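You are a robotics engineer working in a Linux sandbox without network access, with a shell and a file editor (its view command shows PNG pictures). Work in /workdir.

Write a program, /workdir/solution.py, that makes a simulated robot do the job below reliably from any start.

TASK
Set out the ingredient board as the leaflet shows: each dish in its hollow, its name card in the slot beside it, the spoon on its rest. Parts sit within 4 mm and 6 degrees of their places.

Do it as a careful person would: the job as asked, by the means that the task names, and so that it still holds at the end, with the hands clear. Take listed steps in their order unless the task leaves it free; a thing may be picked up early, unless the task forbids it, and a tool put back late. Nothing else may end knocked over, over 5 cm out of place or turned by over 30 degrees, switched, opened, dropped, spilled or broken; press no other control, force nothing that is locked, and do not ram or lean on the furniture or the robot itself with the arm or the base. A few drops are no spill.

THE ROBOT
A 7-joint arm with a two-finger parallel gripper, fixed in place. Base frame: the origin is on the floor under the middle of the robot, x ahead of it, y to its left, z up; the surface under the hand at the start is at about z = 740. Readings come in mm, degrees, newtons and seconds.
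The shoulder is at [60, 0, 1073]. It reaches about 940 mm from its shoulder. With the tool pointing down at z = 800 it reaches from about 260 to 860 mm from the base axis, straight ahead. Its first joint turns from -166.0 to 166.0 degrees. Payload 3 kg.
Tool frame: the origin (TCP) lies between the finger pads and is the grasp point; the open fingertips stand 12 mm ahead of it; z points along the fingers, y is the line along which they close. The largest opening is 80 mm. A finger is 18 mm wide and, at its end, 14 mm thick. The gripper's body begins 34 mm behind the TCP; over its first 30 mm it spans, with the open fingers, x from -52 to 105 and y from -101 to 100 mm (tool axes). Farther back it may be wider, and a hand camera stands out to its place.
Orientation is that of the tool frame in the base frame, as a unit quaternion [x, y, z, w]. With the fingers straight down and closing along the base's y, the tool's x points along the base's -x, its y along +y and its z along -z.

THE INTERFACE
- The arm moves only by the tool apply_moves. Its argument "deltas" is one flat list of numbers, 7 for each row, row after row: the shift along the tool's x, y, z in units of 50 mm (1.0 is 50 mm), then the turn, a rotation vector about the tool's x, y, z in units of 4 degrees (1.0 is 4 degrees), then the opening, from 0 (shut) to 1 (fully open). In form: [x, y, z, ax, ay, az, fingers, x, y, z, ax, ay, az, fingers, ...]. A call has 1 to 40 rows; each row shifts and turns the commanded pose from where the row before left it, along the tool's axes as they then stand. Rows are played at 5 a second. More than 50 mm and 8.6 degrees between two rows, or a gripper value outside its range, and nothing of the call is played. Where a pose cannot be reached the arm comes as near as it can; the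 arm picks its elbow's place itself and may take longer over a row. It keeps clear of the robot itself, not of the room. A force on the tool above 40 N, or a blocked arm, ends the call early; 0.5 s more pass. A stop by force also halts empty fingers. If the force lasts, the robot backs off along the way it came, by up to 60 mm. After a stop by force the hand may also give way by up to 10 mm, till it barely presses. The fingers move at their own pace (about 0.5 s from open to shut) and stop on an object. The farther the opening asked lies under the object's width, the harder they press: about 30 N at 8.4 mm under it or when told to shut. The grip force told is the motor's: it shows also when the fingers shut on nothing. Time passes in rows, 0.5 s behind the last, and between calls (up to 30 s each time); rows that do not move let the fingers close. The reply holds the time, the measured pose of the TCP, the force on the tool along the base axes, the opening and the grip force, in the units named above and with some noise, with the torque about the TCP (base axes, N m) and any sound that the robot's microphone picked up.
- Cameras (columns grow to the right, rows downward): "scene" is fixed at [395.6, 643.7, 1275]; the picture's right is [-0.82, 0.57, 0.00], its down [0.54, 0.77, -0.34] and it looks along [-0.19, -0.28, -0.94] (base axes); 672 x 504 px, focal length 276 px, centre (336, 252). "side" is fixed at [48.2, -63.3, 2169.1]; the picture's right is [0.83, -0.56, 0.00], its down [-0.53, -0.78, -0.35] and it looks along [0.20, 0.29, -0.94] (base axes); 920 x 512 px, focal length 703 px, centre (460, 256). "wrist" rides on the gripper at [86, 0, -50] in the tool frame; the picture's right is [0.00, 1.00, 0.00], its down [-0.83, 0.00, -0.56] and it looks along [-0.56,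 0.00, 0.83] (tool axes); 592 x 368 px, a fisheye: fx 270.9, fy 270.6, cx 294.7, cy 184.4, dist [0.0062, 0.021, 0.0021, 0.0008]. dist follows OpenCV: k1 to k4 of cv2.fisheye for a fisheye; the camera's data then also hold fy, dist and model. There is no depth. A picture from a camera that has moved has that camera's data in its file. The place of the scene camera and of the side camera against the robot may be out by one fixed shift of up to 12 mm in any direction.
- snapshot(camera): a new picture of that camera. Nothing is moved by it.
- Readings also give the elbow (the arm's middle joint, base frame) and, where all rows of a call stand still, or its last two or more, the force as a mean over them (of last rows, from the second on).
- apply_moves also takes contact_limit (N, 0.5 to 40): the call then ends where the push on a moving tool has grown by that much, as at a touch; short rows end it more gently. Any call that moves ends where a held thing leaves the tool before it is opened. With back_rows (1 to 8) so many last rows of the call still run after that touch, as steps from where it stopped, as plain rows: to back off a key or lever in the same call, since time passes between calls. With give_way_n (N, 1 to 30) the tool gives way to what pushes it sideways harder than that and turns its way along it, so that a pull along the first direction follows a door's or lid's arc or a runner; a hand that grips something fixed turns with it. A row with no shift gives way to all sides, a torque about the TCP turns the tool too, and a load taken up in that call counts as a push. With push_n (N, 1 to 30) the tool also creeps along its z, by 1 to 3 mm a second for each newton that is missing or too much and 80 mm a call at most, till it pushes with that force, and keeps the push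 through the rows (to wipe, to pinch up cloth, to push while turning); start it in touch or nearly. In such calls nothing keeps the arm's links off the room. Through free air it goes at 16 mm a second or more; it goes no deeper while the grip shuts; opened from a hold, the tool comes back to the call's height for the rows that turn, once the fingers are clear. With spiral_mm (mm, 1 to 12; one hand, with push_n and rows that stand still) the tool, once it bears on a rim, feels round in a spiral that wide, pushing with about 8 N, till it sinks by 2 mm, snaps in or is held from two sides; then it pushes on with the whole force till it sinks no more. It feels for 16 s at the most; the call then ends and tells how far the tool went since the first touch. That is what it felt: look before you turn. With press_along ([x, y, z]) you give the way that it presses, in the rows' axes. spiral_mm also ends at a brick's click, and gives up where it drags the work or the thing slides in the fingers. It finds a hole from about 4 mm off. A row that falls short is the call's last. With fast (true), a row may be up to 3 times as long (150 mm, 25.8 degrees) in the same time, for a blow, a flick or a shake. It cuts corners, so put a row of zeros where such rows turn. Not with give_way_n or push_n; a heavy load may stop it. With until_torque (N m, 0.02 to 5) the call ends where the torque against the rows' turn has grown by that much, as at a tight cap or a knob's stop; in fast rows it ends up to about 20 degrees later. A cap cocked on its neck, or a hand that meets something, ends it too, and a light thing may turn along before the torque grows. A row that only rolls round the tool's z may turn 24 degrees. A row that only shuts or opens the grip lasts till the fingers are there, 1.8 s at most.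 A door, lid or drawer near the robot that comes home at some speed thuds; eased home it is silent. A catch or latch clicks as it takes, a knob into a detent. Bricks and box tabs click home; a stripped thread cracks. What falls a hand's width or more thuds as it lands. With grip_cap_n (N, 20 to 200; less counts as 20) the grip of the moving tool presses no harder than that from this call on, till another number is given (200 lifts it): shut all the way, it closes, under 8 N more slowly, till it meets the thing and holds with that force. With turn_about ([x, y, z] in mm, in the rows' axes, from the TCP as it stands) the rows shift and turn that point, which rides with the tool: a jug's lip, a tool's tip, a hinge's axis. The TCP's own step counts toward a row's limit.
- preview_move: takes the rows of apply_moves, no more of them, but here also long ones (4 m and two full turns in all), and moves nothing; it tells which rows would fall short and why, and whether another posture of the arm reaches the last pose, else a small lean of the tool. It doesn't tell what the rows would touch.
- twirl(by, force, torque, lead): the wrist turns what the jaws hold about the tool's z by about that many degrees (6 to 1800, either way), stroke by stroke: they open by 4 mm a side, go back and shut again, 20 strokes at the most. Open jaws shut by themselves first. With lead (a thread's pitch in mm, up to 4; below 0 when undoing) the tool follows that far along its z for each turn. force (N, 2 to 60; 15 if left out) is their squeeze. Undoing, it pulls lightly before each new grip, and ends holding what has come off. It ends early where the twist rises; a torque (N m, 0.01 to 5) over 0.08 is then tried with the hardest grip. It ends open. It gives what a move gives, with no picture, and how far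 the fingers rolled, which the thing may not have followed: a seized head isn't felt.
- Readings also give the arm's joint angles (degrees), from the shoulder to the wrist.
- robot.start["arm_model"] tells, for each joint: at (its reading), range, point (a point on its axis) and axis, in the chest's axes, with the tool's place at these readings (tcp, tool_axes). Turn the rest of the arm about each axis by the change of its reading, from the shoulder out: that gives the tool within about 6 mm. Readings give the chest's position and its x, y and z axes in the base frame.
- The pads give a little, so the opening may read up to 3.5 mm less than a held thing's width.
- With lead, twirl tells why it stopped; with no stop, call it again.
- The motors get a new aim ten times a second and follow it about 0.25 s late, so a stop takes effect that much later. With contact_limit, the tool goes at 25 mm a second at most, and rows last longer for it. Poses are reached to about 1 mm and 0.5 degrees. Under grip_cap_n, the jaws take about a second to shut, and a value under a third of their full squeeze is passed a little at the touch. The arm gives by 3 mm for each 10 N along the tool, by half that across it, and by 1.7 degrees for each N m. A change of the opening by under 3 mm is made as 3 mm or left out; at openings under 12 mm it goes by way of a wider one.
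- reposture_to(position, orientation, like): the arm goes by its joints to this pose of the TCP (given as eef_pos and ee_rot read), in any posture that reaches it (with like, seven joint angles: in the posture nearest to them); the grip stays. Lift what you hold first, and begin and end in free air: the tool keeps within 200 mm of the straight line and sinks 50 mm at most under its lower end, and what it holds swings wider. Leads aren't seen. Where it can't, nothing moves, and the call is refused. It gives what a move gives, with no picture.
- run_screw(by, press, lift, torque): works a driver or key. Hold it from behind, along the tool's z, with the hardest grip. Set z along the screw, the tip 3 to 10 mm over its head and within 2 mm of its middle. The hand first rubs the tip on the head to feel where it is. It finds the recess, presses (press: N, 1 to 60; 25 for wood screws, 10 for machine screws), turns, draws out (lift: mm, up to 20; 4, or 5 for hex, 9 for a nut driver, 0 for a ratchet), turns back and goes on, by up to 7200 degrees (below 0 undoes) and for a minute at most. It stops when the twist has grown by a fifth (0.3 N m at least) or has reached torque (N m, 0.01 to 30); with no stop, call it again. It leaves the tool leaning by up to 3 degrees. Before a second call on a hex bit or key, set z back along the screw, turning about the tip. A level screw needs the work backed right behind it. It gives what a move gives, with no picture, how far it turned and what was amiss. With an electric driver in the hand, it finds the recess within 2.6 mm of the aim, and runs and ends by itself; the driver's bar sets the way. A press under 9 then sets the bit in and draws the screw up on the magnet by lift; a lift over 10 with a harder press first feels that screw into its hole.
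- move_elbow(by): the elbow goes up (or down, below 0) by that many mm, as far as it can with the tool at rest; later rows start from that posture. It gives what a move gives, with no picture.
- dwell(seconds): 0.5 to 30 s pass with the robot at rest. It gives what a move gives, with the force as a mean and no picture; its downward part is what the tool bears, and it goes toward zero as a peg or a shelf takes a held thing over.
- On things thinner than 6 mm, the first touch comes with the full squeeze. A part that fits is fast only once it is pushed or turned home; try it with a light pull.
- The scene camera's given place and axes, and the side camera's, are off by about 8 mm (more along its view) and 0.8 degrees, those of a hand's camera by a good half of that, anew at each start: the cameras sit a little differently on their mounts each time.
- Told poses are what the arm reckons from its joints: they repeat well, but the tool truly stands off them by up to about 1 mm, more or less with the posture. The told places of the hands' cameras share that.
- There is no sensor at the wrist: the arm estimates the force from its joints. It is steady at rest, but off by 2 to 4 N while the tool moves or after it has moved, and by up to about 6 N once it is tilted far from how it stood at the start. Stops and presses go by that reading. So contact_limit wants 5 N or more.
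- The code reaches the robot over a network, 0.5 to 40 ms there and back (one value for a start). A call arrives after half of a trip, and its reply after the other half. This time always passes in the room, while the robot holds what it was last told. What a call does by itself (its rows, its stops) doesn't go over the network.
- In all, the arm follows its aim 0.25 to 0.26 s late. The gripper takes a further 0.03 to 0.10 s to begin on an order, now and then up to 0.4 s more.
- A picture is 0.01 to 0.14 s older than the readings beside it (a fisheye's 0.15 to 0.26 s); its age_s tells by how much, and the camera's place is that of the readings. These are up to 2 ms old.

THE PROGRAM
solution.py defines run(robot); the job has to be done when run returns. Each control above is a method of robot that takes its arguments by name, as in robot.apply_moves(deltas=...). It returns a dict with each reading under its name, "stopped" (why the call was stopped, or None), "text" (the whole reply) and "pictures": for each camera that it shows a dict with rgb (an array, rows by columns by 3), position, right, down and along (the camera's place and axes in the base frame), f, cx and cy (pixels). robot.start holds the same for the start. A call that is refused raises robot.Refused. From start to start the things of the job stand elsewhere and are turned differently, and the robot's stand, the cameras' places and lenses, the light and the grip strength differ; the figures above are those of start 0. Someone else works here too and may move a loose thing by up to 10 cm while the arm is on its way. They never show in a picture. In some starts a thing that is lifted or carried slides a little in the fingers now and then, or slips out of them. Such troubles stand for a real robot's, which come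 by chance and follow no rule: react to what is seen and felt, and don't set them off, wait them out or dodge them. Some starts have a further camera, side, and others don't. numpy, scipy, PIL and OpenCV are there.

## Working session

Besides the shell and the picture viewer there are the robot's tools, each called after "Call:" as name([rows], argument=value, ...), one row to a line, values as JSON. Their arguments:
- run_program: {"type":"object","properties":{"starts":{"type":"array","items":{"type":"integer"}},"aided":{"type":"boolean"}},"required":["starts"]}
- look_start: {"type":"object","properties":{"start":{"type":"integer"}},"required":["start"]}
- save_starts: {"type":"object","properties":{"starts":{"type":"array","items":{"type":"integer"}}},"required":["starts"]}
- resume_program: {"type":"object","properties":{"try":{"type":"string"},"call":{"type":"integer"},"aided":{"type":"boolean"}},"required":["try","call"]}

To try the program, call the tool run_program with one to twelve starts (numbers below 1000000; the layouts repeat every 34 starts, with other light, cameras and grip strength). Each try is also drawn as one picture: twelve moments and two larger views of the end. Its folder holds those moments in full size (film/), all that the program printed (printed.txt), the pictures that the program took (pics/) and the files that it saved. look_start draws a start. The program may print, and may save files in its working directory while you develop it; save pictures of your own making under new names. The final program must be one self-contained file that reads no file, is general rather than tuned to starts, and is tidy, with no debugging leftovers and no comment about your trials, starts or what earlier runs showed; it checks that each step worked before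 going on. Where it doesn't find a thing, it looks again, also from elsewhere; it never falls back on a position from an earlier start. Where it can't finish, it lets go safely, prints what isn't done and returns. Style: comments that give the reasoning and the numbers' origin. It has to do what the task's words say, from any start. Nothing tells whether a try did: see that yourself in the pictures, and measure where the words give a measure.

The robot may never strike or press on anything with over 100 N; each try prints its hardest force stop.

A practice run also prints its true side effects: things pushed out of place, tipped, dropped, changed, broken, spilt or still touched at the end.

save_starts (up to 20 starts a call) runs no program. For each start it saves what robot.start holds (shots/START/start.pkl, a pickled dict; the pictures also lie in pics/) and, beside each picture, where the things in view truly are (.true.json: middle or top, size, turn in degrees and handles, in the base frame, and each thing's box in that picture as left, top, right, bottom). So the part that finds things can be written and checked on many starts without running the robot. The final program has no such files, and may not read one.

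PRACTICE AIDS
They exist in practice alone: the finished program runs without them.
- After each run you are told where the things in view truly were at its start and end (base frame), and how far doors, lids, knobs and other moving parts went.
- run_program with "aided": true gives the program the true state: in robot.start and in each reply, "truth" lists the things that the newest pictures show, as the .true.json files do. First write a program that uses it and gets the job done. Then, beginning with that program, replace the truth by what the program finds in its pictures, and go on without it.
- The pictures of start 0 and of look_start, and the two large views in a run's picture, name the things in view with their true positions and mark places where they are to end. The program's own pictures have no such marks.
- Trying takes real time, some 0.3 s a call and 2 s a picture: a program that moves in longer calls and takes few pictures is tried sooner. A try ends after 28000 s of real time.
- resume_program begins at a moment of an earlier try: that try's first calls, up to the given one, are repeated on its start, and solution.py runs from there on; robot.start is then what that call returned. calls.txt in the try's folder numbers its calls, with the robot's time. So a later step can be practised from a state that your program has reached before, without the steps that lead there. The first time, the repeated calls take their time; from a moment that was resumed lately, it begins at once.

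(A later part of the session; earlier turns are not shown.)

```bash
cd /workdir && wc -l src/*.py dev/*.py && cat build.sh && cat src/p1_head.py src/p2_geom.py src/p3_arm.py
```

```text
   102 src/p1_head.py
   193 src/p2_geom.py
   121 src/p3_arm.py
   192 src/p4a_board.py
    95 src/p4b_outline.py
   307 src/p5_things.py
   344 src/p6_job.py
    96 dev/aided1.py
    73 dev/ba.py
    41 dev/base0.py
    35 dev/cam0.py
     8 dev/e1.py
     9 dev/e2.py
    18 dev/e3.py
    16 dev/e4.py
    20 dev/e5.py
    12 dev/e6.py
    17 dev/e7.py
    24 dev/e8.py
    20 dev/e9.py
    28 dev/exp1.py
     7 dev/lib.py
    38 dev/logs.py
    12 dev/mont.py
    16 dev/show.py
    57 dev/spy.py
    11 dev/t1.py
    27 dev/t10.py
    24 dev/t11.py
    19 dev/t12.py
    28 dev/t13.py
    15 dev/t14.py
    23 dev/t15.py
    14 dev/t16.py
    27 dev/t17.py
    17 dev/t18.py
    24 dev/t19.py
    30 dev/t2.py
    20 dev/t20.py
    55 dev/t21.py
    39 dev/t22.py
    32 dev/t3.py
     9 dev/t4.py
    29 dev/t5.py
    29 dev/t6.py
    14 dev/t7.py
     8 dev/t8.py
    27 dev/t9.py
     9 dev/truth.py
  2431 total
#!/bin/sh
# usage: build.sh [extra dev files]
cd /workdir && cat src/p*.py "$@" > solution.py && python -m py_compile solution.py && wc -l solution.py
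"""Set out the ingredient board as its leaflet shows: the dishes, then the name cards, then the spoon.

The fixed cameras only say roughly where the board is. The hand camera is then calibrated on the
board's seven slots and does all the measuring. Every thing is looked at again just before it is
gripped, in the hand before it is set down, and in its place afterwards.

Units are mm, degrees and newtons; positions are in the robot's base frame unless said otherwise.
"""
from dataclasses import dataclass
from functools import cached_property

import cv2
import numpy as np
from scipy import ndimage
from scipy.optimize import least_squares
from scipy.spatial.transform import Rotation

# ---------------------------------------------------------------------------------------------
# The things, as measured in calibrated hand-camera pictures and by touch
# ---------------------------------------------------------------------------------------------

TABLE_Z = 740.0                  # given with the task
TRAY_Z = TABLE_Z + 4.0           # the trays' floor, on which the dishes and the cards stand
BOARD_Z = TABLE_Z + 17.7         # the board's top
BOARD_HALF = (220.0, 165.0)
HOLLOW_DEPTH = 10.0
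SLOT_DEPTH = 10.0
SLOT_LENGTH = 48.3
SLOT_ENDS = ((-SLOT_LENGTH / 2, 0.0, 0.0), (SLOT_LENGTH / 2, 0.0, 0.0))

# The leaflet's plan, in the board's axes: x to the right, y to the back, the spoon rest in front.
HOLLOWS = {"tomato": (-125, 88), "potato": (0, 60), "chilli": (125, 88), "ginger": (-164.5, -3),
           "onion": (164.5, -3), "fenugreek": (-68.7, -65.6), "carrot": (68.7, -65.6)}
SLOTS = {"tomato": (-125, 145.5), "potato": (0, 145.5), "chilli": (125, 145.5),
         "ginger": (-175, -65.5), "onion": (175, -65.5), "fenugreek": (-54.8, -145.5),
         "carrot": (50, -145.5)}
REST = (152.0, -145.8)           # the spoon's middle; its bowl points along the board's x
REST_RISE = 7.3                  # the floor of the rest's forks over the board's top
NAMES = tuple(HOLLOWS)


@dataclass(frozen=True)
class DishSize:
    radius: float                # over the rim
    height: float
    slope: float                 # of the wall under the rim: fingers leaning so hold the dish level
    line_radius: float           # of the dark line that the glass rim shows as
    line_height: float


LARGE = DishSize(60.0, 54.0, 10.0, 58.3, 53.0)
SMALL = DishSize(38.0, 42.0, 8.5, 36.5, 41.0)
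SIZES = {name: LARGE if name in ("potato", "fenugreek", "carrot") else SMALL for name in NAMES}
WALL = 4.3                       # the opening read with a dish's wall between the pads

CARD = (46.0, 2.6, 42.0)         # length, thickness, height; the name is on both faces

SPOON_HALF = 62.5
SPOON_HANDLE = 7.0               # its width
SPOON_BOWL = (45.0, 17.5, 11.5)  # the bowl's middle along the spoon, and its half axes
SPOON_RISE = 7.0                 # the handle's underside over the tray, in its cradle there
SPOON_THICK = 5.0

# Colours as hues (see hues) less the board's own, which takes out the light's and camera's cast.
FOOD_HUES = {"tomato": (0.51, -0.08), "potato": (-0.23, 0.01), "chilli": (-0.33, 0.24),
             "ginger": (-0.26, 0.09), "onion": (-0.27, -0.23), "fenugreek": (-0.78, 0.24),
             "carrot": (0.14, 0.02)}
# A card's top edge, lit from above, its face, lit by the wood round it, and the spread about them.
CARD_HUES = {"tomato": ((0.55, -0.15), (0.95, 0.15), 0.27), "potato": ((-0.1, 0.7), (0.07, 1.6), 0.24),
             "ginger": ((-0.58, -0.68), (-0.3, -0.42), 0.27),
             "onion": ((0.1, -0.7), (0.45, -0.85), 0.36), "fenugreek": ((-0.8, 0.24), (-0.56, 0.5), 0.28),
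             "carrot": ((0.3, 0.36), (0.5, 1.1), 0.22)}
SPOON_HUES = ((-0.18, 0.02), (-0.15, 0.08), 0.065)
PROFILE_STEP = 0.25              # between the samples of a profile across an outline

# The leaflet is an A3 sheet that leans back. Its three dark pictures, as (left, right, bottom,
# top) from the sheet's lower left corner, show where it stands.
LEAFLET = (420.0, 297.0)
LEAFLET_LEAN = 29.0
LEAFLET_PANELS = ((15, 135.5, 151, 226), (148.5, 270.5, 30, 109), (282.7, 404.3, 18, 110))

# ---------------------------------------------------------------------------------------------
# The robot, from its description and its arm model
# ---------------------------------------------------------------------------------------------

SHOULDER = np.array([60.0, 0.0, 1073.0])
ARM_STRETCH = 719.4              # shoulder to wrist with the elbow straight: 326.6 + 392.8
WRIST_BACK, WRIST_ASIDE = 207.0, 88.0   # from the TCP to the wrist's middle
WRIST_MIDDLE, WRIST_RANGE = 45.0, 164.0  # the last joint's range, as the tool's heading less its bearing
FULL_OPENING = 80.0
FINGER_TIP = 12.0
PAD_CORNERS = ((9.0, -48.9, 9.25), (9.0, 48.9, 9.25))   # as calibrated pictures show them, fully open
TOUCH = 6.0                      # the force reading wanders by 2 to 4 N while the tool moves
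RIMS_Z = BOARD_Z - HOLLOW_DEPTH + LARGE.height   # nothing but the leaflet stands higher
TRAVEL_Z = RIMS_Z + 83.0         # the empty hand travels here, with a good view of what is under it
LONGEST_SLIDE = 15.0             # a thing that slid farther in the fingers would have left them
UP = np.array([0.0, 0.0, 1.0])


class Trouble(Exception):
    """A step did not work; the message says what was seen or felt."""


# ---------------------------------------------------------------------------------------------
# Geometry and cameras
# ---------------------------------------------------------------------------------------------

def wrap(angle):
    return (angle + 180.0) % 360.0 - 180.0


def level(angle):
    """The horizontal unit vector at this angle from the base's x."""
    return np.array([np.cos(np.radians(angle)), np.sin(np.radians(angle)), 0.0])


def angle_of(vector):
    return float(np.degrees(np.arctan2(vector[1], vector[0])))


def turn(rotvec):
    return Rotation.from_rotvec(np.asarray(rotvec, float), degrees=True).as_matrix()


def rotvec_of(matrix):
    return Rotation.from_matrix(matrix).as_rotvec(degrees=True)


def at_height(point, z):
    return np.array([point[0], point[1], z], float)


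@dataclass
class Pose:
    """A frame: its origin p, and its axes as the columns of R."""
    p: np.ndarray
    R: np.ndarray

    def __matmul__(self, other):
        return Pose(self.p + self.R @ other.p, self.R @ other.R)

    def inverse(self):
        return Pose(-self.R.T @ self.p, self.R.T)

    def point(self, local):
        return self.p + np.asarray(local, float) @ self.R.T

    def local(self, point):
        return (np.asarray(point, float) - self.p) @ self.R

    def shifted(self, by):
        return Pose(self.p + by, self.R)

    def nudged(self, step):
        """Moved by three shifts and three turns along its own axes."""
        return self @ Pose(np.asarray(step[:3], float), turn(step[3:6]))

    @property
    def yaw(self):
        return angle_of(self.R[:, 0])

    @property
    def tilt(self):
        return float(np.degrees(np.arccos(min(1.0, abs(self.R[2, 2])))))


def upright(point, yaw=0.0):
    return Pose(np.asarray(point, float), turn(UP * yaw))


def pointing_down(heading, pitch=0.0):
    """Fingers down, with the hand camera behind them looking toward heading. A pitch raises the
    camera's side of the hand; at 34 degrees the camera looks straight down."""
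    return turn(UP * heading) @ turn([0, pitch, 0]) @ np.diag([-1.0, 1.0, -1.0])


def leaning(R, toward, angle):
    """R leant so that downward fingers point by this angle toward a horizontal direction."""
    return turn(np.cross(toward, UP) * angle) @ R


def bearing(point):
    """The direction of a point as seen from the shoulder."""
    return angle_of(point - SHOULDER)


def box_corners(low, high):
    return np.array([[x, y, z] for x in (low[0], high[0]) for y in (low[1], high[1])
                     for z in (low[2], high[2])], float)


def finger_corners(side, opening):
    """A finger in the tool's axes: 14 mm thick over its pad, flaring to 27 mm at the body."""
    return np.array([[x, side * (opening / 2 + y), z] for x in (-9.5, 9.5)
                     for y, z in ((0, 12), (14, 12), (15, -6), (27, -24), (27, -34), (0, -34))])


class View:
    """One picture with its camera. A hand camera's view also has the tool's pose and opening."""

    def __init__(self, picture, tool=None, opening=FULL_OPENING, board_hue=(0.0, 0.0)):
        self.rgb = np.asarray(picture["rgb"], np.float32)
        u, _, vt = np.linalg.svd(np.array([picture[k] for k in ("right", "down", "along")], float).T)
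        self.told = Pose(np.array(picture["position"], float), u @ vt)
        self.focal = np.array([picture["f"], picture.get("fy", picture["f"])])
        self.centre = np.array([picture["cx"], picture["cy"]])
        self.fisheye = np.array(picture["dist"]) if picture.get("model") == "fisheye" else None
        self.tool, self.opening, self.board_hue = tool, opening, np.float32(board_hue)
        self.mount(np.zeros(6))

    def mount(self, error):
        """Allow for the camera sitting off its told place (shifts and turns in its own axes)."""
        self.pose = self.told.nudged(error)
        self._open = None
        return self

    @cached_property
    def shade(self):
        """The logarithm of the brightness."""
        return np.log(self.rgb.max(-1) + 6.0)

    @cached_property
    def hue(self):
        return hues(cv2.GaussianBlur(self.rgb, (0, 0), 0.7)) - self.board_hue

    def project(self, points, pose=None):
        q = (pose or self.pose).local(points)
        if self.fisheye is None:
            return self.centre + self.focal * q[..., :2] / np.maximum(q[..., 2:], 1e-3)
        r = np.hypot(q[..., 0], q[..., 1]) + 1e-9
        theta = np.arctan2(r, q[..., 2])
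        bent = theta * np.polyval([*self.fisheye[::-1], 1.0], theta ** 2)
        return self.centre + self.focal * q[..., :2] * (bent / r)[..., None]

    def _open_pixels(self):
        """The pixels that show the room: inside the lens's circle and not hidden by the hand."""
        if self._open is None:
            rows, cols = self.rgb.shape[:2]
            mask = np.zeros((rows, cols), np.uint8)
            mask[3:-3, 3:-3] = 1
            if self.tool is not None:
                v, u = np.mgrid[:rows, :cols]
                mask[np.hypot(u - self.centre[0], v - self.centre[1]) > 1.07 * self.focal[0]] = 0
                hand = np.zeros_like(mask)
                edge = np.linspace(-101, 101, 15)
                body = [[x, y, -34.0] for x, ys in ((22, edge), (-52, edge[::-1])) for y in ys]
                cv2.fillPoly(hand, [self.project(self.tool.point(body)).round().astype(np.int32)], 1)
                for side in (-1, 1):
                    pixels = self.project(self.tool.point(finger_corners(side, self.opening)))
                    cv2.fillConvexPoly(hand, cv2.convexHull(pixels.round().astype(np.int32)), 1)
                mask[cv2.dilate(hand, np.ones((9, 9), np.uint8)) > 0] = 0
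            self._open = mask
        return self._open

    def read(self, pixels, image=None):
        """The picture's values at these pixels, and which of them show the room."""
        shape = pixels.shape[:-1]
        flat = pixels.reshape(-1, 2).astype(np.float32)
        count = len(flat)
        grid = np.zeros((-(-count // 1000) * 1000, 2), np.float32)  # remap wants a 2-D map
        grid[:count] = np.clip(flat, -10, 10000)
        grid = grid.reshape(-1, 1000, 2)
        image = self.rgb if image is None else image
        values = cv2.remap(image, grid, None, cv2.INTER_LINEAR).reshape(-1, *image.shape[2:])[:count]
        seen = cv2.remap(self._open_pixels(), grid, None, cv2.INTER_NEAREST).ravel()[:count] > 0
        return values.reshape(shape + image.shape[2:]), seen.reshape(shape)

    def sample(self, points, image=None):
        return self.read(self.project(points), image)

    def plan(self, frame, half_x, half_y, step, image=None):
        """The picture laid onto a frame's xy plane; rows run along y and columns along x."""
        return self.sample(frame.point(plan_grid(half_x, half_y, step)), image)


def plan_grid(half_x, half_y, step):
    x, y = np.meshgrid(*(np.arange(-round(h / step), round(h / step) + 1) * step
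                         for h in (half_x, half_y)))
    return np.stack([x, y, np.zeros_like(x)], -1)


def plan_point(shape, index, step):
    """The place, in the plan's own frame, of a plan's (row, column)."""
    return np.array([index[1] - shape[1] // 2, index[0] - shape[0] // 2, 0.0]) * step


def peak(score):
    return np.unravel_index(int(np.argmax(score)), score.shape)


def hues(rgb):
    """log(red/green) and log(green/blue): shade leaves them alone, a colour cast only shifts them."""
    logs = np.log(np.asarray(rgb, np.float32) + 4.0)
    return np.stack([logs[..., 0] - logs[..., 1], logs[..., 1] - logs[..., 2]], -1)



# ---------------------------------------------------------------------------------------------
# The arm
# ---------------------------------------------------------------------------------------------

def attitude(tool):
    """A tool pose's heading, counted within the last joint's range, and its lean in that heading."""
    axis = np.cross(-UP, tool.R[:, 2])
    lean = axis / (np.linalg.norm(axis) + 1e-12) * tool.tilt
    middle = bearing(tool.p) + WRIST_MIDDLE
    heading = middle + wrap(angle_of(-(turn(-lean) @ tool.R)[:, 0]) - middle)
    return heading, turn(-UP * heading) @ lean


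def spare_reach(tool):
    """How far the arm is from being stretched straight at this pose."""
    z = tool.R[:, 2]
    span = tool.p - WRIST_BACK * z - SHOULDER
    return ARM_STRETCH - np.hypot(span @ z, np.linalg.norm(np.cross(span, z)) - WRIST_ASIDE)


def spare_roll(tool):
    """How far the last joint is from the end of its range at this pose."""
    return WRIST_RANGE - abs(wrap(attitude(tool)[0] - bearing(tool.p) - WRIST_MIDDLE))


def within_reach(tool, spare=15.0):
    """The pose, drawn toward the robot as far as it takes to leave the elbow a little bent."""
    for _ in range(20):
        tool = tool.shifted(-max(spare - spare_reach(tool), 0.0) * level(bearing(tool.p)))
    return tool


def eased(count):
    """The share of a move done after each row, at least count rows, starting and ending gently."""
    rows = np.arange(1, count + 1 + (2 if count > 1 else 0))
    speed = np.minimum(np.minimum(rows, rows[::-1]) / 3.0, 1.0)
    return np.cumsum(speed) / speed.sum()


class Arm:
    """Moves to poses in the base frame, keeps the latest readings and takes hand-camera views."""

    def __init__(self, robot):
        self.robot = robot
        self.mount, self.board_hue = np.zeros(6), np.zeros(2)
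        self._read(robot.start)
        self.aim, self.opening = self.tool, self.width

    def _read(self, reply):
        self.tool = Pose(np.array(reply["eef_pos"], float), Rotation.from_quat(reply["ee_rot"]).as_matrix())
        self.width, self.stopped = reply["gripper_width"], reply["stopped"]

    def _play(self, poses, **options):
        """Pass through poses a row apart. Returns False if the robot ended the move early."""
        for first in range(0, len(poses), 40):
            deltas = []
            for pose in poses[first:first + 40]:
                row = self.aim.inverse() @ pose
                deltas += [*row.p / 50, *rotvec_of(row.R) / 4, min(self.opening / FULL_OPENING, 1.0)]
                self.aim = pose
            self._read(self.robot.apply_moves(deltas=[float(d) for d in deltas], **options))
            if self.stopped:
                self.aim = self.tool
                return False
        # Rows count from the robot's own aim, which drifts from ours by up to 1 mm, while a pose is
        # met to 0.5 mm: a third of each small miss is put down to drift.
        miss = self.aim.inverse() @ self.tool
        share = 0.35 if np.linalg.norm(miss.p) < 3 else 1.0
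        self.aim = self.aim.nudged(share * np.concatenate([miss.p, rotvec_of(miss.R)]))
        return True

    def _way(self, goal, step, swing):
        """Poses along the straight line to a goal, bent inward where that would be out of reach.
        Heading and lean are blended apart, so the wrist turns the way its range allows and a held
        dish stays level."""
        (heading, lean), (end_heading, end_lean) = attitude(self.aim), attitude(goal)
        turning = np.hypot(end_heading - heading, np.linalg.norm(end_lean - lean))
        count = int(np.ceil(max(np.linalg.norm(goal.p - self.aim.p) / step, turning / swing, 1)))
        spare = min(spare_reach(self.aim), spare_reach(goal), 15.0) - 0.1
        while True:
            poses = [within_reach(Pose(self.aim.p + s * (goal.p - self.aim.p),
                                       turn(UP * (heading + s * (end_heading - heading)))
                                       @ turn(lean + s * (end_lean - lean)) @ pointing_down(0)), spare)
                     for s in eased(count)]
            if np.linalg.norm(np.diff([pose.p for pose in [self.aim] + poses], axis=0), axis=1).max() < 48:
                return poses
            count += 1

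    def go(self, goal, step=45.0, swing=8.0):
        """Move through free air, by at most step mm and swing degrees a row."""
        if not self._play(self._way(goal, step, swing) + [goal]):
            raise Trouble(f"a move was stopped: {self.stopped}")
        miss = goal.inverse() @ self.tool
        if np.linalg.norm(miss.p) > 5 or np.linalg.norm(rotvec_of(miss.R)) > 3:
            raise Trouble("the arm could not reach a pose")

    def feel(self, goal, step=4.0):
        """Move slowly until the goal is reached or something is touched. True on a touch."""
        return not self._play(self._way(goal, step, 2.0), contact_limit=TOUCH)

    def rise(self, z, step=25.0):
        """Go straight up to this height, if the tool is lower."""
        if self.aim.p[2] < z - 2:
            self.go(within_reach(Pose(at_height(self.aim.p, z), self.aim.R), 1.0), step)

    def set_opening(self, opening):
        self.opening = opening
        self._play([self.aim] * 3)

    @property
    def holding(self):
        """Shut on nothing the fingers read 0, and on the thinnest thing here about 2."""
        return self.opening == 0 and self.width > 1.0

    def look(self):
        """A hand-camera view. The camera's picture is up to 0.26 s old, so the arm rests first."""
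        self._read(self.robot.dwell(seconds=0.5))
        picture = self.robot.snapshot(camera="wrist")["pictures"]["wrist"]
        return View(picture, self.tool, self.width, self.board_hue).mount(self.mount)
```

```bash
cd /workdir && cat src/p4a_board.py
```

```text
# ---------------------------------------------------------------------------------------------
# Seeing the board and the leaflet
# ---------------------------------------------------------------------------------------------

def rough_board(views):
    """The board to within some 15 mm and 5 degrees, but for a half turn: the red-brown oblong."""
    step = 10.0
    frame = upright([450.0, 0.0, BOARD_Z])
    evidence = 0.0
    for view in views:
        rgb, seen = view.plan(frame, 700, 1100, step, cv2.GaussianBlur(view.rgb, (0, 0), 1.0))
        hue = hues(rgb)
        # About 0.28 on the board and near 0 on the yellower trays, the table and the arm. Dark
        # cupboards are as red as the board, so what is very dark is left out.
        redness = hue[..., 0] - 0.5 * hue[..., 1]
        lit = rgb.max(-1) > 50
        evidence = evidence + seen * np.where(lit, np.clip((redness - 0.13) / 0.08, -0.4, 1), -0.2)
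    evidence = np.asarray(evidence / len(views), np.float32)
    grid = plan_grid(320, 320, step)
    best = (-np.inf, None)
    for yaw in range(0, 180, 3):
        outside = (np.abs(grid @ turn(UP * yaw))[..., :2] - BOARD_HALF).max(-1)
        kernel = np.clip(-outside / step, -1, 1) * (outside < 40)
        score = cv2.filter2D(evidence, -1, (kernel / (kernel > 0).sum()).astype(np.float32),
                             borderType=cv2.BORDER_CONSTANT)
        if score.max() > best[0]:
            best = (score.max(), upright(frame.point(plan_point(score.shape, peak(score), step)), yaw))
    return best[1]


def darkness(red, size):
    """How much darker than its surroundings a mark narrower than size pixels is, from 0 to 1."""
    around = ndimage.uniform_filter(ndimage.grey_closing(ndimage.gaussian_filter(red, 1), size), 5)
    return 1.0 - red / np.maximum(around, 1.0)


def match_slots(view, rough):
    """The board's pose near a rough one by its pattern of slots, which also tells its front."""
    step = 2.0
    rgb, seen = view.plan(rough, 340, 290, step)
    dark = darkness(rgb[..., 0], (7, 1)) * ndimage.binary_erosion(seen, iterations=4)
    bars = ndimage.uniform_filter(dark, (2, 22))
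    # A bar counts only if it ends: long dark edges do not. The spread allows for the scale being
    # a few percent out before the camera is calibrated.
    bars -= 0.5 * (np.roll(bars, 26, 1) + np.roll(bars, -26, 1))
    bars = ndimage.gaussian_filter(ndimage.maximum_filter(np.clip(bars, 0, 0.3), 5), 1.5)
    shifts = plan_grid(100, 100, step)
    best = (-np.inf, None)
    for yaw in np.concatenate([np.arange(-10, 10.1), np.arange(170, 190.1)]):
        score = 0.0
        for x, y in SLOTS.values():
            place = (shifts + turn(UP * yaw) @ [x, y, 0.0]) / step
            score = score + ndimage.map_coordinates(
                bars, [place[..., 1] + bars.shape[0] // 2, place[..., 0] + bars.shape[1] // 2], order=1)
        if score.max() > best[0]:
            best = (score.max(), rough @ upright(shifts[peak(score)], yaw))
    return best[1]


def slot_frame(board, name):
    return board @ upright([*SLOTS[name], 0.0])


def slot_ends(view, slot, search):
    """The pixels of the two ends of an empty slot within search mm of a frame, or None."""
    step = 0.25
    rgb, seen = view.plan(slot, SLOT_LENGTH / 2 + search + 4, search + 7, step)
    dark = darkness(rgb[..., 0], (41, 1))
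    bar = ndimage.uniform_filter(dark, (14, 192), mode="constant")
    mid, reach = np.array(dark.shape) // 2, int(search / step)
    window = bar[mid[0] - reach:mid[0] + reach + 1, mid[1] - reach:mid[1] + reach + 1]
    row, col = mid - reach + peak(window)
    if window.max() < 0.25 or not seen[row - 20:row + 21, col - 108:col + 109].all():
        return None
    across = []                  # the dark line's middle in the slot's left and right half
    for start in (col - 84, col):
        profile = dark[row - 20:row + 21, start:start + 84].mean(1)
        weight = np.clip(profile - profile.min() - 0.35 * np.ptp(profile), 0, None)
        across.append(row - 20 + np.average(np.arange(41), weights=weight + 1e-9))
    along = dark[row - 6:row + 7].mean(0)
    half = np.median(along[col - 80:col + 80]) / 2
    ends = []
    for way in (-1, 1):
        k = col + 70 * way
        while 0 < k < len(along) - 1 and along[k] > half:
            k += way
        ends.append(k - way * (half - along[k]) / max(along[k - way] - along[k], 1e-3))
    if abs((ends[1] - ends[0]) * step - SLOT_LENGTH) > 3.5:
        return None
    slope = (across[1] - across[0]) / 84
    return view.project(slot.point([plan_point(dark.shape, (np.mean(across) + slope * (k - col), k), step)
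                                    for k in ends]))


def slot_as_seen(view, slot):
    """A slot's frame, shifted by the millimetre or so that this view shows it off, or None."""
    found = slot_ends(view, slot, 3.0)
    if found is None:
        return None
    fit = least_squares(lambda x: (view.project(slot.nudged([x[0], x[1], 0, 0, 0, x[2]]).point(SLOT_ENDS))
                                   - found).ravel(), np.zeros(3)).x
    return slot.nudged([fit[0], fit[1], 0, 0, 0, 0]) if np.abs(fit).max() < 2.8 else None


def pad_corners(views):
    """The pixels of the black pads' outer tips. The open fingers stay put while the room moves."""
    view, steps, pixels = views[0], np.arange(-4, 4.01, 0.1), []
    shade = np.median([np.sqrt(view.rgb.mean(-1)) for view in views], 0).astype(np.float32)
    for corner in PAD_CORNERS:
        outward, found = np.array([0.0, np.sign(corner[1]), 0.0]), np.array(corner)
        for across, along in ((outward, UP), (UP, outward)):
            points = corner + steps[:, None, None] * across - np.linspace(3, 6, 7)[:, None] * along
            profile = view.sample(view.tool.point(points), shade)[0].mean(1)
            found += across * steps[np.argmax(ndimage.gaussian_filter1d(profile, 4, order=1))]
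        pixels.append(view.project(view.tool.point(found)))
    return np.array(pixels)


def fit_board(views, board, mount=None, names=NAMES, searches=(12, 5, 3)):
    """Fit the board, and the hand camera's mount error unless it is given, to the slots seen.

    The arm's own errors of about 1 mm would pass for errors of the mount, so the last round also
    ties the camera to the fingers. Returns the board, the mount error and how many sightings of
    slots agree with the two.
    """
    calibrate = mount is None
    mount = np.zeros(6) if calibrate else mount
    agreeing = 0
    for search in searches:
        sightings = [(view, name, slot_ends(view.mount(mount), slot_frame(board, name), search))
                     for view in views for name in names]
        sightings = [s for s in sightings if s[2] is not None]
        if len(sightings) < 2:
            return board, mount, 0
        pads, weight = pad_corners(views), 10.0 * (calibrate and search == searches[-1])

        def unpack(x):
            return board.nudged([x[0], x[1], 0, 0, 0, x[2]]), mount + x[3:] * calibrate

        def misses(x):
            pose, error = unpack(x)
            pixels = [view.project(slot_frame(pose, name).point(SLOT_ENDS), view.told.nudged(error)) - found
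                      for view, name, found in sightings]
            # Weak pulls, scaled to 0.2 px of picture noise, keep what the views leave open near the
            # told values: 6 mm and 0.5 degrees in the mount.
            fingers = views[0].project(views[0].tool.point(PAD_CORNERS), views[0].told.nudged(error)) - pads
            return np.concatenate([np.ravel(pixels), weight * fingers.ravel(),
                                   error * np.repeat([0.03, 0.4], 3), 1e-3 * x])

        fit = least_squares(misses, np.zeros(9), loss="soft_l1", f_scale=0.5)
        board, mount = unpack(fit.x)
        agreeing = int((np.abs(fit.fun[:4 * len(sightings)]).reshape(-1, 4).max(1) < 1.5).sum())
    for view in views:
        view.mount(mount)
    return board, mount, agreeing


def leaflet_frame(foot, yaw):
    """The sheet's frame: x along its foot from the left, y up the sheet, z toward the reader."""
    return upright(at_height(foot, TRAY_Z), yaw) @ Pose(np.zeros(3), turn([90 - LEAFLET_LEAN, 0, 0]))


def find_leaflet(view, table):
    """The leaflet's frame behind the board, by its dark pictures on white paper, or None."""
    inside, outside = [], []
    for left, right, bottom, top in LEAFLET_PANELS:
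        for t in np.linspace(0.1, 0.9, 5):
            x, y = left + t * (right - left), bottom + t * (top - bottom)
            for edge, out in (((x, bottom), (0, -1)), ((x, top), (0, 1)),
                              ((left, y), (-1, 0)), ((right, y), (1, 0))):
                inside.append([*(np.array(edge) - 4.0 * np.array(out)), 0.0])
                outside.append([*(np.array(edge) + 4.0 * np.array(out)), 0.0])
    pairs = np.array([inside, outside])
    shade = np.log(cv2.GaussianBlur(view.rgb[..., 2], (0, 0), 1.0) + 8.0)

    def contrast(feet, yaw):
        points = leaflet_frame(np.zeros(3), table.yaw + yaw).point(pairs)
        values, seen = view.sample(points + (table.point(feet) * [1, 1, 0])[:, None, None], shade)
        return (np.clip(values[:, 1] - values[:, 0], -0.3, 0.8) * seen.all(1)).mean(-1)

    best, around = (-np.inf, None, None), (np.array([-210.0, 260.0, 0.0]), 0.0)
    for half_x, half_y, step, yaws in ((160, 130, 7.0, np.arange(-24, 25, 2.0)),
                                       (8, 8, 1.0, np.arange(-2, 2.1, 0.5))):
        feet = plan_grid(half_x, half_y, step).reshape(-1, 3) + around[0]
        for yaw in yaws + around[1]:
            score = contrast(feet, yaw)
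            if score.max() > best[0]:
                best = (score.max(), feet[score.argmax()], yaw)
        around = best[1:]
    return leaflet_frame(table.point(best[1]), table.yaw + best[2]) if best[0] > 0.35 else None
```

```bash
cd /workdir && cat src/p4b_outline.py
```

```text
# ---------------------------------------------------------------------------------------------
# Seeing the loose things: a rough place from a plan view, then a fit of the outline
# ---------------------------------------------------------------------------------------------

def likeness(hue, first, second, tolerance):
    """1 for a hue on the line between two hues, falling off over the tolerance beside it."""
    first, way = np.array(first, np.float32), np.subtract(second, first, dtype=np.float32)
    along = np.clip((hue - first) @ way / max(way @ way, 1e-9), 0, 1)
    apart = np.linalg.norm(hue - first - along[..., None] * way, axis=-1)
    return (1.0 / (1.0 + (apart / tolerance) ** 4)).astype(np.float32)


def merged_plan(views, images, frame, half, step):
    """The mean of the views' images, laid onto a frame's xy plane; 0 where no view sees it."""
    plans = [view.plan(frame, *half, step, image) for view, image in zip(views, images)]
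    count = sum(seen.astype(np.float32) for _, seen in plans)
    return sum(values * seen for values, seen in plans) / np.maximum(count, 1)


def matched(plan, inside, outside):
    """The plan's mean under one mask less its mean under another, at each place."""
    kernel = inside / inside.sum() - outside / max(outside.sum(), 1)
    return cv2.filter2D(plan, -1, kernel.astype(np.float32), borderType=cv2.BORDER_CONSTANT)


def best_places(scores, yaws, frame, step, count):
    """The highest peaks of score plans, one plan for each yaw, as poses at least 25 mm apart."""
    scores = np.asarray(scores)
    score, which = scores.max(0), scores.argmax(0)
    peaks = np.argwhere((score == ndimage.maximum_filter(score, int(50 / step))) & (score > 0))
    peaks = sorted(map(tuple, peaks), key=lambda index: -score[index])[:count]
    return [frame @ upright(plan_point(score.shape, index, step), yaws[which[index]]) for index in peaks]


def dark_line(profiles):
    """How clearly a dark line 3 mm wide lies at each place along brightness profiles."""
    smooth = ndimage.gaussian_filter1d(profiles, 0.6 / PROFILE_STEP, axis=1)
    side = int(3.0 / PROFILE_STEP)
    depth = np.minimum(np.roll(smooth, side, 1), np.roll(smooth, -side, 1)) - smooth
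    return np.tanh(np.maximum(depth - 0.03, 0) / 0.45)


def colour_edge(profiles):
    """How clearly a colour ends, going outward, at each place along profiles of its likeness."""
    return np.maximum(-ndimage.gaussian_filter1d(profiles, 0.8 / PROFILE_STEP, axis=1, order=1), -0.03) * 8.0


@dataclass
class Sighting:
    pose: Pose
    support: float               # the mean clearness of the outline where it is in view, 0 to 1
    share: float                 # of the outline that is in view


def fit_outline(thing, views, pose, spread, pivot=None, hidden=0.0):
    """Move a pose till the thing's outline lies best on what the views show.

    spread is how far the pose may be out: three shifts and three turns in the axes of pivot, which
    is the thing's own frame if left out. The outline's lowest part, up to hidden, is not used.
    Profiles are read across the outline once a round, and many small moves are scored on them.
    """
    pivot, spread = pivot or pose, np.asarray(spread, float)
    start, move, random = pivot.inverse() @ pose, np.zeros(6), np.random.default_rng(0)
    images = [thing.image(view) for view in views]
    places = np.arange(-18, 18.01, PROFILE_STEP)
    for scales in ((1.0, 1.0, 0.5, 0.25), (0.25, 0.12, 0.06), (0.06, 0.03, 0.015)):
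        frame = pivot.nudged(move)
        pose, clearness, levers, total = frame @ start, [], [], 0
        for view, image in zip(views, images):
            points, along, outward = thing.outline(pose.local(view.pose.p))
            used = points[:, 2] >= hidden
            points, along, outward = pose.point(points[used]), along[used] @ pose.R.T, outward[used] @ pose.R.T
            across = np.cross(along, points - view.pose.p)
            across *= (np.where((across * outward).sum(1) < 0, -1, 1) / np.linalg.norm(across, axis=1))[:, None]
            profiles, seen = view.sample(points[:, None] + places[:, None] * across[:, None], image)
            seen = ndimage.minimum_filter1d(seen, int(5 / PROFILE_STEP), axis=1)
            kept = seen[:, len(places) // 2]
            clearness.append((thing.edge(profiles) * seen)[kept])
            levers.append(np.hstack([across @ frame.R, np.radians(np.cross(points - frame.p, across) @ frame.R)])[kept])
            total += len(points)
        clearness, levers = np.concatenate(clearness), np.concatenate(levers)
        if len(levers) < 6:
            return Sighting(pose, 0.0, 0.0)
        change, rows = np.zeros(6), np.arange(len(levers))
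        for scale in scales:
            trials = change + np.vstack([np.zeros(6), random.normal(size=(700, 6)) * spread * scale])
            index = np.clip(trials @ levers.T, -15, 15) / PROFILE_STEP + len(places) // 2
            low, part = index.astype(int), index % 1
            support = (clearness[rows, low] * (1 - part) + clearness[rows, low + 1] * part).mean(1)
            best = np.argmax(support - 0.006 * (((move + trials) / np.maximum(spread, 1e-9)) ** 2).sum(1))
            change = trials[best]
        move = move + change
    return Sighting(pivot.nudged(move) @ start, float(support[best]), len(levers) / total)
```

```bash
cd /workdir && cat src/p5_things.py
```

```text
# ---------------------------------------------------------------------------------------------
# The things to be set out. Each has its frame in the middle of its foot, with z up.
# ---------------------------------------------------------------------------------------------

def box_gap(points, low, high):
    """The distance of points from a box; below 0 inside it."""
    beyond = np.maximum(np.asarray(low) - points, points - np.asarray(high))
    return np.linalg.norm(np.maximum(beyond, 0), axis=-1) + np.minimum(beyond.max(-1), 0)


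def rolled(pose, angle, pivot):
    """A pose rolled about its own x, through a point this high over its foot."""
    return pose @ Pose(UP * pivot, turn([angle, 0, 0])) @ upright(-UP * pivot)


class Dish:
    """Pinched by its rim, one finger inside: the large ones are wider than the gripper opens."""
    approach, release, drop, headroom = 24.0, 16.0, 0.0, 20.0
    least_support, hidden = 0.3, 0.0
    standing, fallen, seated = (4, 4, 1, 0, 0, 0), (6, 6, 8, 15, 15, 0), (3, 3, 1.5, 2, 2, 0)

    def __init__(self, name):
        self.name, self.label, self.size, self.pose = name, f"{name} dish", SIZES[name], None
        self.height = self.pivot = self.size.height

    def place(self, board):
        return board @ upright([*HOLLOWS[self.name], -HOLLOW_DEPTH])

    def gap(self, points):
        q = self.pose.local(points)
        flat = np.stack([np.hypot(q[..., 0], q[..., 1]), q[..., 2]], -1)
        return box_gap(flat, (-np.inf, -np.inf), (self.size.radius, self.size.height))

    def holds(self):
        """(cost, the tool in the thing's frame). The TCP is 6 mm under the rim: 3 mm deeper the
        inner finger would meet the food."""
        pinch = np.array([self.size.radius - 3.0, 0.0, self.size.height - 6.0])
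        return [(0.15 * abs(pitch), Pose(pinch, leaning(pointing_down(side, pitch), level(180), self.size.slope)))
                for side in (90, -90) for pitch in (0, 15, -15, 30)]

    def stances(self, pose, picking):
        """(cost, pose) for the poses that are as good as this one."""
        return [(0.0, pose @ upright(np.zeros(3), yaw)) for yaw in range(0, 360, 10)]

    def held(self, view, hold):
        """A slide along the fingers is felt on setting down, and the hollow centres the dish."""
        return hold

    edge = staticmethod(dark_line)

    def image(self, view):
        return view.shade

    def outline(self, camera):
        """Points on the outline as a camera at this place sees it, its direction and its outside."""
        outward = np.array([level(angle) for angle in range(0, 360, 5)])
        return outward * self.size.line_radius + UP * self.size.line_height, np.cross(UP, outward), outward

    def colour_miss(self, views, pose):
        """How far the hue in the middle of a dish at this pose is from that of its food."""
        disc = plan_grid(30, 30, 3).reshape(-1, 3)
        disc = disc[np.linalg.norm(disc, axis=1) < 0.45 * self.size.radius] + UP * self.size.height / 2
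        samples = np.concatenate([rgb[seen] for rgb, seen in (view.sample(pose.point(disc)) for view in views)])
        if len(samples) < 15:
            return np.inf
        return float(np.linalg.norm(hues(samples.mean(0)) - views[0].board_hue - FOOD_HUES[self.name]))

    def candidates(self, views, area, half):
        """Poses where there is food of this colour, in pieces, with a dark ring round it."""
        step, size = 2.5, self.size
        radius = np.linalg.norm(plan_grid(70, 70, step), axis=-1)
        middle, apart = radius < 0.5 * size.radius, np.abs(radius - size.line_radius)
        dark = [np.minimum(cv2.morphologyEx(view.shade, cv2.MORPH_BLACKHAT, np.ones((9, 9))), 0.6) for view in views]
        rim, food = (area.shifted(UP * height) for height in (size.line_height, size.height / 2))
        ring = matched(merged_plan(views, dark, rim, half, step), apart < 2, (apart > 3.5) & (apart < 6.5))
        pieces = matched(merged_plan(views, dark, food, half, step), middle, 0 * middle)
        rgb = np.stack([matched(merged_plan(views, [view.rgb[..., k] for view in views], food, half, step),
                                middle, 0 * middle) for k in range(3)], -1)
        colour = likeness(hues(np.maximum(rgb, 0)) - views[0].board_hue, *[FOOD_HUES[self.name]] * 2, 0.13)
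        return best_places([colour * (np.maximum(ring, 0) + 0.3 * np.minimum(pieces, 0.12))], [0], area, step, 3)


class Card:
    """Held by its faces. The hand may pitch in the card's plane to reach far."""
    approach, release, drop, headroom = 18.0, 6.5, 5.0, 45.0
    least_support, hidden, height, pivot = 0.25, 15.0, CARD[2], 5.0
    standing, fallen, seated = (3, 4, 0, 0, 0, 3), (6, 6, 8, 15, 15, 15), (1.5, 0.5, 2, 6, 6, 1)

    def __init__(self, name):
        self.name, self.label, self.pose = name, f"{name} card", None

    def place(self, board):
        return slot_frame(board, self.name).shifted(-UP * SLOT_DEPTH)

    def outward(self, board):
        """The direction across its slot that leads away from its dish."""
        return board.R[:, 1] * np.sign(SLOTS[self.name][1] - HOLLOWS[self.name][1])

    def gap(self, points):
        return box_gap(self.pose.local(points), (-CARD[0] / 2, -CARD[1] / 2, 0), (CARD[0] / 2, CARD[1] / 2, CARD[2]))

    def holds(self):
        """With the TCP 5 mm under the top the whole pads bear. A hold higher up or off the middle
        leaves more room beside the dish and the leaflet."""
        return [(0.15 * abs(pitch) + 1.0 * (5 - depth) + 0.5 * abs(x),
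                 Pose(np.array([x, 0.0, CARD[2] - depth]), pointing_down(0, pitch)))
                for depth in (5, 2, -1) for x in (0, 13, -13) for pitch in (0, 10, -10, 20, -20, 30, 40, 48)]

    def stances(self, pose, picking):
        """A slot leaves a card 8 degrees of play. Let go at over 3.5, it would not stand upright."""
        rolls = (0, 2.5, -2.5, 5, -5) if picking else (0, 1.5, -1.5)
        return [((3.0 if picking else 6.0) * abs(roll), rolled(pose @ upright(np.zeros(3), yaw), roll, SLOT_DEPTH - 3 if picking else 2))
                for yaw in (0, 180) for roll in rolls]

    edge = staticmethod(colour_edge)

    def image(self, view):
        if self.name in CARD_HUES:
            return likeness(view.hue, *CARD_HUES[self.name])
        # The black card: its top is grey and its faces are dark, both against lit wood.
        around = cv2.blur(cv2.dilate(cv2.blur(view.shade, (7, 7)), np.ones((25, 25))), (25, 25))
        grey = np.clip(-view.hue.sum(-1), -0.3, 0.5)
        black = np.clip((np.minimum(around - view.shade, 1.2) + 0.9 * grey - 0.55) / 0.4, 0, 1)
        return black * likeness(view.hue, (-0.28, -0.2), (-0.05, 0.1), 0.28)

    def outline(self, camera):
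        """The card's edges that lie between a face turned to the camera and one turned away."""
        half, axes = np.array(CARD) / 2, np.eye(3)
        camera, rows = camera - UP * half[2], []
        for k, (i, j) in enumerate(((1, 2), (0, 2), (0, 1))):
            for a, b in ((1, 1), (1, -1), (-1, 1), (-1, -1)):
                if (a * camera[i] > half[i]) != (b * camera[j] > half[j]):
                    outward = a * axes[i] + b * axes[j]
                    # The short edges count thrice: seen edge-on, they alone fix where the card ends.
                    for t in np.linspace(-0.9, 0.9, 12) if k != 1 else (-0.2, 0.0, 0.2):
                        rows.append(((outward + t * axes[k] + UP) * half, axes[k], outward))
        return np.array(rows).transpose(1, 0, 2)

    def colour_miss(self, views, pose):
        return 0.0                   # the outline is already that of its colour

    def candidates(self, views, area, half):
        """Upright poses, square to the table, whose upper part has the card's colour."""
        step = 2.0
        x, y = np.abs(plan_grid(40, 40, step)[..., :2]).transpose(2, 0, 1)
        plan = merged_plan(views, [self.image(view) for view in views], area.shifted(UP * (CARD[2] - 3)), half, step)
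        score = matched(plan, (x < 22) & (y < 3), (x > 27) & (x < 36) & (y < 6))
        return best_places([score], [0], area, step, 4)

    def end_shift(self, view, pose):
        """How far along its x the held card's near end lies from that of this pose, or None.

        The camera sees the card edge-on. Going down its near edge, the first change of colour is
        its corner. From nearly overhead that edge is too narrow, and the top's end serves.
        """
        camera = pose.local(view.pose.p)
        near, away = np.sign(camera[0]), abs(camera[0]) - CARD[0] / 2
        shifts = np.arange(-7, 16, 0.1)
        if away * CARD[2] / (camera[2] - CARD[2]) > 8:
            line = [[near * CARD[0] / 2, 0, -s * camera[2] / (away - min(s, away / 2))] for s in shifts]
        else:
            line = [[near * (CARD[0] / 2 + s), 0, CARD[2] - 0.5] for s in shifts]
        points = np.array(line)[:, None] + [[0, y, 0] for y in (-0.6, -0.2, 0.2, 0.6)]
        # On square roots the grain is the same for all colours: under 0.6, and a corner over 1.
        profile = view.sample(pose.point(points), np.sqrt(view.rgb))[0].mean(1)
        change = 10 * np.linalg.norm(ndimage.gaussian_filter1d(profile, 4, axis=0, order=1), axis=1)
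        corners = shifts[(change > 0.7) & (change == ndimage.maximum_filter1d(change, 5)) & (shifts > -5)]
        return near * corners[0] if len(corners) else None


class Spoon:
    """Held across its handle, between the two forks that it lies in."""
    approach, release, drop, headroom = 26.0, 16.0, 0.0, 25.0
    least_support, hidden, height, pivot = 0.3, -np.inf, SPOON_THICK, 0.0
    standing, fallen, seated = (3, 3, 1, 0, 0, 4), (4, 4, 6, 0, 5, 5), (3, 2, 2, 0, 2, 2)

    def __init__(self):
        self.name, self.label, self.pose = "spoon", "spoon", None

    def place(self, board):
        return board @ upright([*REST, REST_RISE])

    def gap(self, points):
        half = SPOON_BOWL[2]
        return box_gap(self.pose.local(points), (-SPOON_HALF, -half, -10), (SPOON_HALF, half, SPOON_THICK + 2))

    def holds(self):
        """The fingers' lowest corners reach 4.5 mm under the handle, and stay 2.5 over the tray."""
        return [(0.15 * abs(pitch), Pose(np.array([-3.0, 0.0, fingertip_drop(pitch) - 4.5]), pointing_down(side, pitch)))
                for side in (0, 180) for pitch in (0, 10, -10, 20, -20, 30)]

    def stances(self, pose, picking):
        return [(0.0, pose)]

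    def held(self, view, hold):
        """The hold as a view of the held spoon shows it."""
        seen = fit_outline(self, [view], view.tool @ hold.inverse(), (3, 0, 3, 0, 3, 0), view.tool, self.hidden)
        return seen.pose.inverse() @ view.tool if seen.support > 0.55 else hold

    edge = staticmethod(colour_edge)

    def image(self, view):
        return likeness(view.hue, *SPOON_HUES)

    def outline(self, camera):
        middle, length, width = SPOON_BOWL
        rows = [([x, side * SPOON_HANDLE / 2, SPOON_THICK / 2], level(0), level(90 * side))
                for x in np.linspace(-60, 24, 18) for side in (-1, 1)]
        rows += [([-SPOON_HALF, y, SPOON_THICK / 2], level(90), level(180)) for y in (-1.5, 0, 1.5)]
        for angle in range(-150, 151, 10):
            outward = level(angle) / [length, width, 1]
            rows.append((level(angle) * [length, width, 0] + [middle, 0, SPOON_THICK], np.cross(UP, outward), outward))
        return np.array(rows, float).transpose(1, 0, 2)

    def colour_miss(self, views, pose):
        return 0.0

    def candidates(self, views, area, half):
        step, yaws = 2.0, np.arange(0, 360, 6)
        plan = merged_plan(views, [self.image(view) for view in views], area.shifted(UP * 11), half, step)
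        scores = []
        for yaw in yaws:
            x, y = (plan_grid(72, 72, step) @ turn(UP * yaw))[..., :2].transpose(2, 0, 1)
            beyond = np.minimum(np.maximum(np.abs(x) - SPOON_HALF, np.abs(y) - SPOON_HANDLE / 2),
                                (np.hypot((x - SPOON_BOWL[0]) / SPOON_BOWL[1], y / SPOON_BOWL[2]) - 1) * SPOON_BOWL[2])
            scores.append(matched(plan, beyond < 0, (beyond > 3) & (beyond < 9)))
        return best_places(scores, yaws, area.shifted(UP * SPOON_RISE), step, 3)


def fingertip_drop(pitch):
    return FINGER_TIP * np.cos(np.radians(pitch)) + 9.0 * abs(np.sin(np.radians(pitch)))


# ---------------------------------------------------------------------------------------------
# Choosing how to hold a thing
# ---------------------------------------------------------------------------------------------

def box_points(low, high, spacing):
    axes = [np.linspace(a, b, int(np.ceil((b - a) / spacing)) + 1) for a, b in zip(low, high)]
    return np.stack(np.meshgrid(*axes), -1).reshape(-1, 3)


# The hand's underside and upper rim and the hand camera's housing, in the tool's axes. All that
# stands on the table is widest at its foot or open to above, so a hand that is clear at the end of
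# a straight descent is clear all the way.
HAND = np.concatenate([box_points((-52, -101, -34), (32, 101, -34), 10),
                       box_points((-52, -101, -126), (32, 101, -126), 45),
                       box_points((60, -25, -75), (105, 25, -30), 13)])


def finger_points(opening):
    return np.array([[x, side * (opening / 2 + y), z] for side in (-1, 1) for x in (-9, 0, 9)
                     for y, z in ((0, 12), (7, 12), (14, 12), (14, 3), (14, -2), (14.3, -6), (18.3, -10.6), (21.2, -15), (27, -24))])


class Planner:
    """Weighs tool poses by the arm's reach and by the room that the hand has."""

    def __init__(self, things):
        self.things, self.leaflet = things, None

    def leaflet_gap(self, tool):
        if self.leaflet is None:
            return np.inf
        points = tool.point(np.concatenate([HAND, finger_points(16.0)]))
        return box_gap(self.leaflet.local(points), (0, 0, -100), (*LEAFLET, 0)).min()

    def clearance(self, tool, thing, opening):
        hand = tool.point(HAND)
        points = np.concatenate([hand, tool.point(finger_points(opening))])
        gaps = [self.leaflet_gap(tool), hand[:, 2].min() - (BOARD_Z + 16)]  # the spoon rest is that high
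        gaps += [other.gap(points).min() for other in self.things if other is not thing
                 and other.pose is not None and np.linalg.norm(other.pose.p - tool.p) < 230]
        return min(gaps)

    def cost(self, tool, thing, opening):
        reach, roll = spare_reach(tool), spare_roll(tool)
        if reach < 1.5 or roll < 8:
            return np.inf
        gap = self.clearance(tool, thing, opening)
        cramped = max(0.0, 330 - np.linalg.norm((tool.p - WRIST_BACK * tool.R[:, 2] - SHOULDER)[:2]))
        return (max(0.0, 20 - reach) ** 2 / 15 + max(0.0, 50 - roll) ** 2 / 150 + cramped / 15
                + max(0.0, 14 - gap) ** 2 / 10 + 8 * max(0.0, 3 - gap))

    def stance(self, thing, pose, hold, picking, heading):
        """Of the poses as good as this one, the best for a hold, and its cost. Turning the hand
        far from its present heading counts a little."""
        options = []
        for cost, stance in thing.stances(pose if picking else pose.shifted(UP * thing.drop), picking):
            tool = stance @ hold
            cost += self.cost(tool, thing, thing.approach if picking else thing.release)
            options.append((stance, cost + 0.01 * abs(attitude(tool)[0] - heading)))
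        return min(options, key=lambda option: option[1])

    def grip(self, thing, place, heading):
        """The tool's pose for taking a thing in such a way that it can also be set in its place."""
        options = []
        for cost, hold in thing.holds():
            stance, picking = self.stance(thing, thing.pose, hold, True, heading)
            _, placing = self.stance(thing, place, hold, False, attitude(stance @ hold)[0])
            options.append((cost + picking + placing, stance @ hold, hold))
        cost, tool, hold = min(options, key=lambda option: option[0])
        if not np.isfinite(cost):
            raise Trouble("it is out of reach")
        return tool, hold
```

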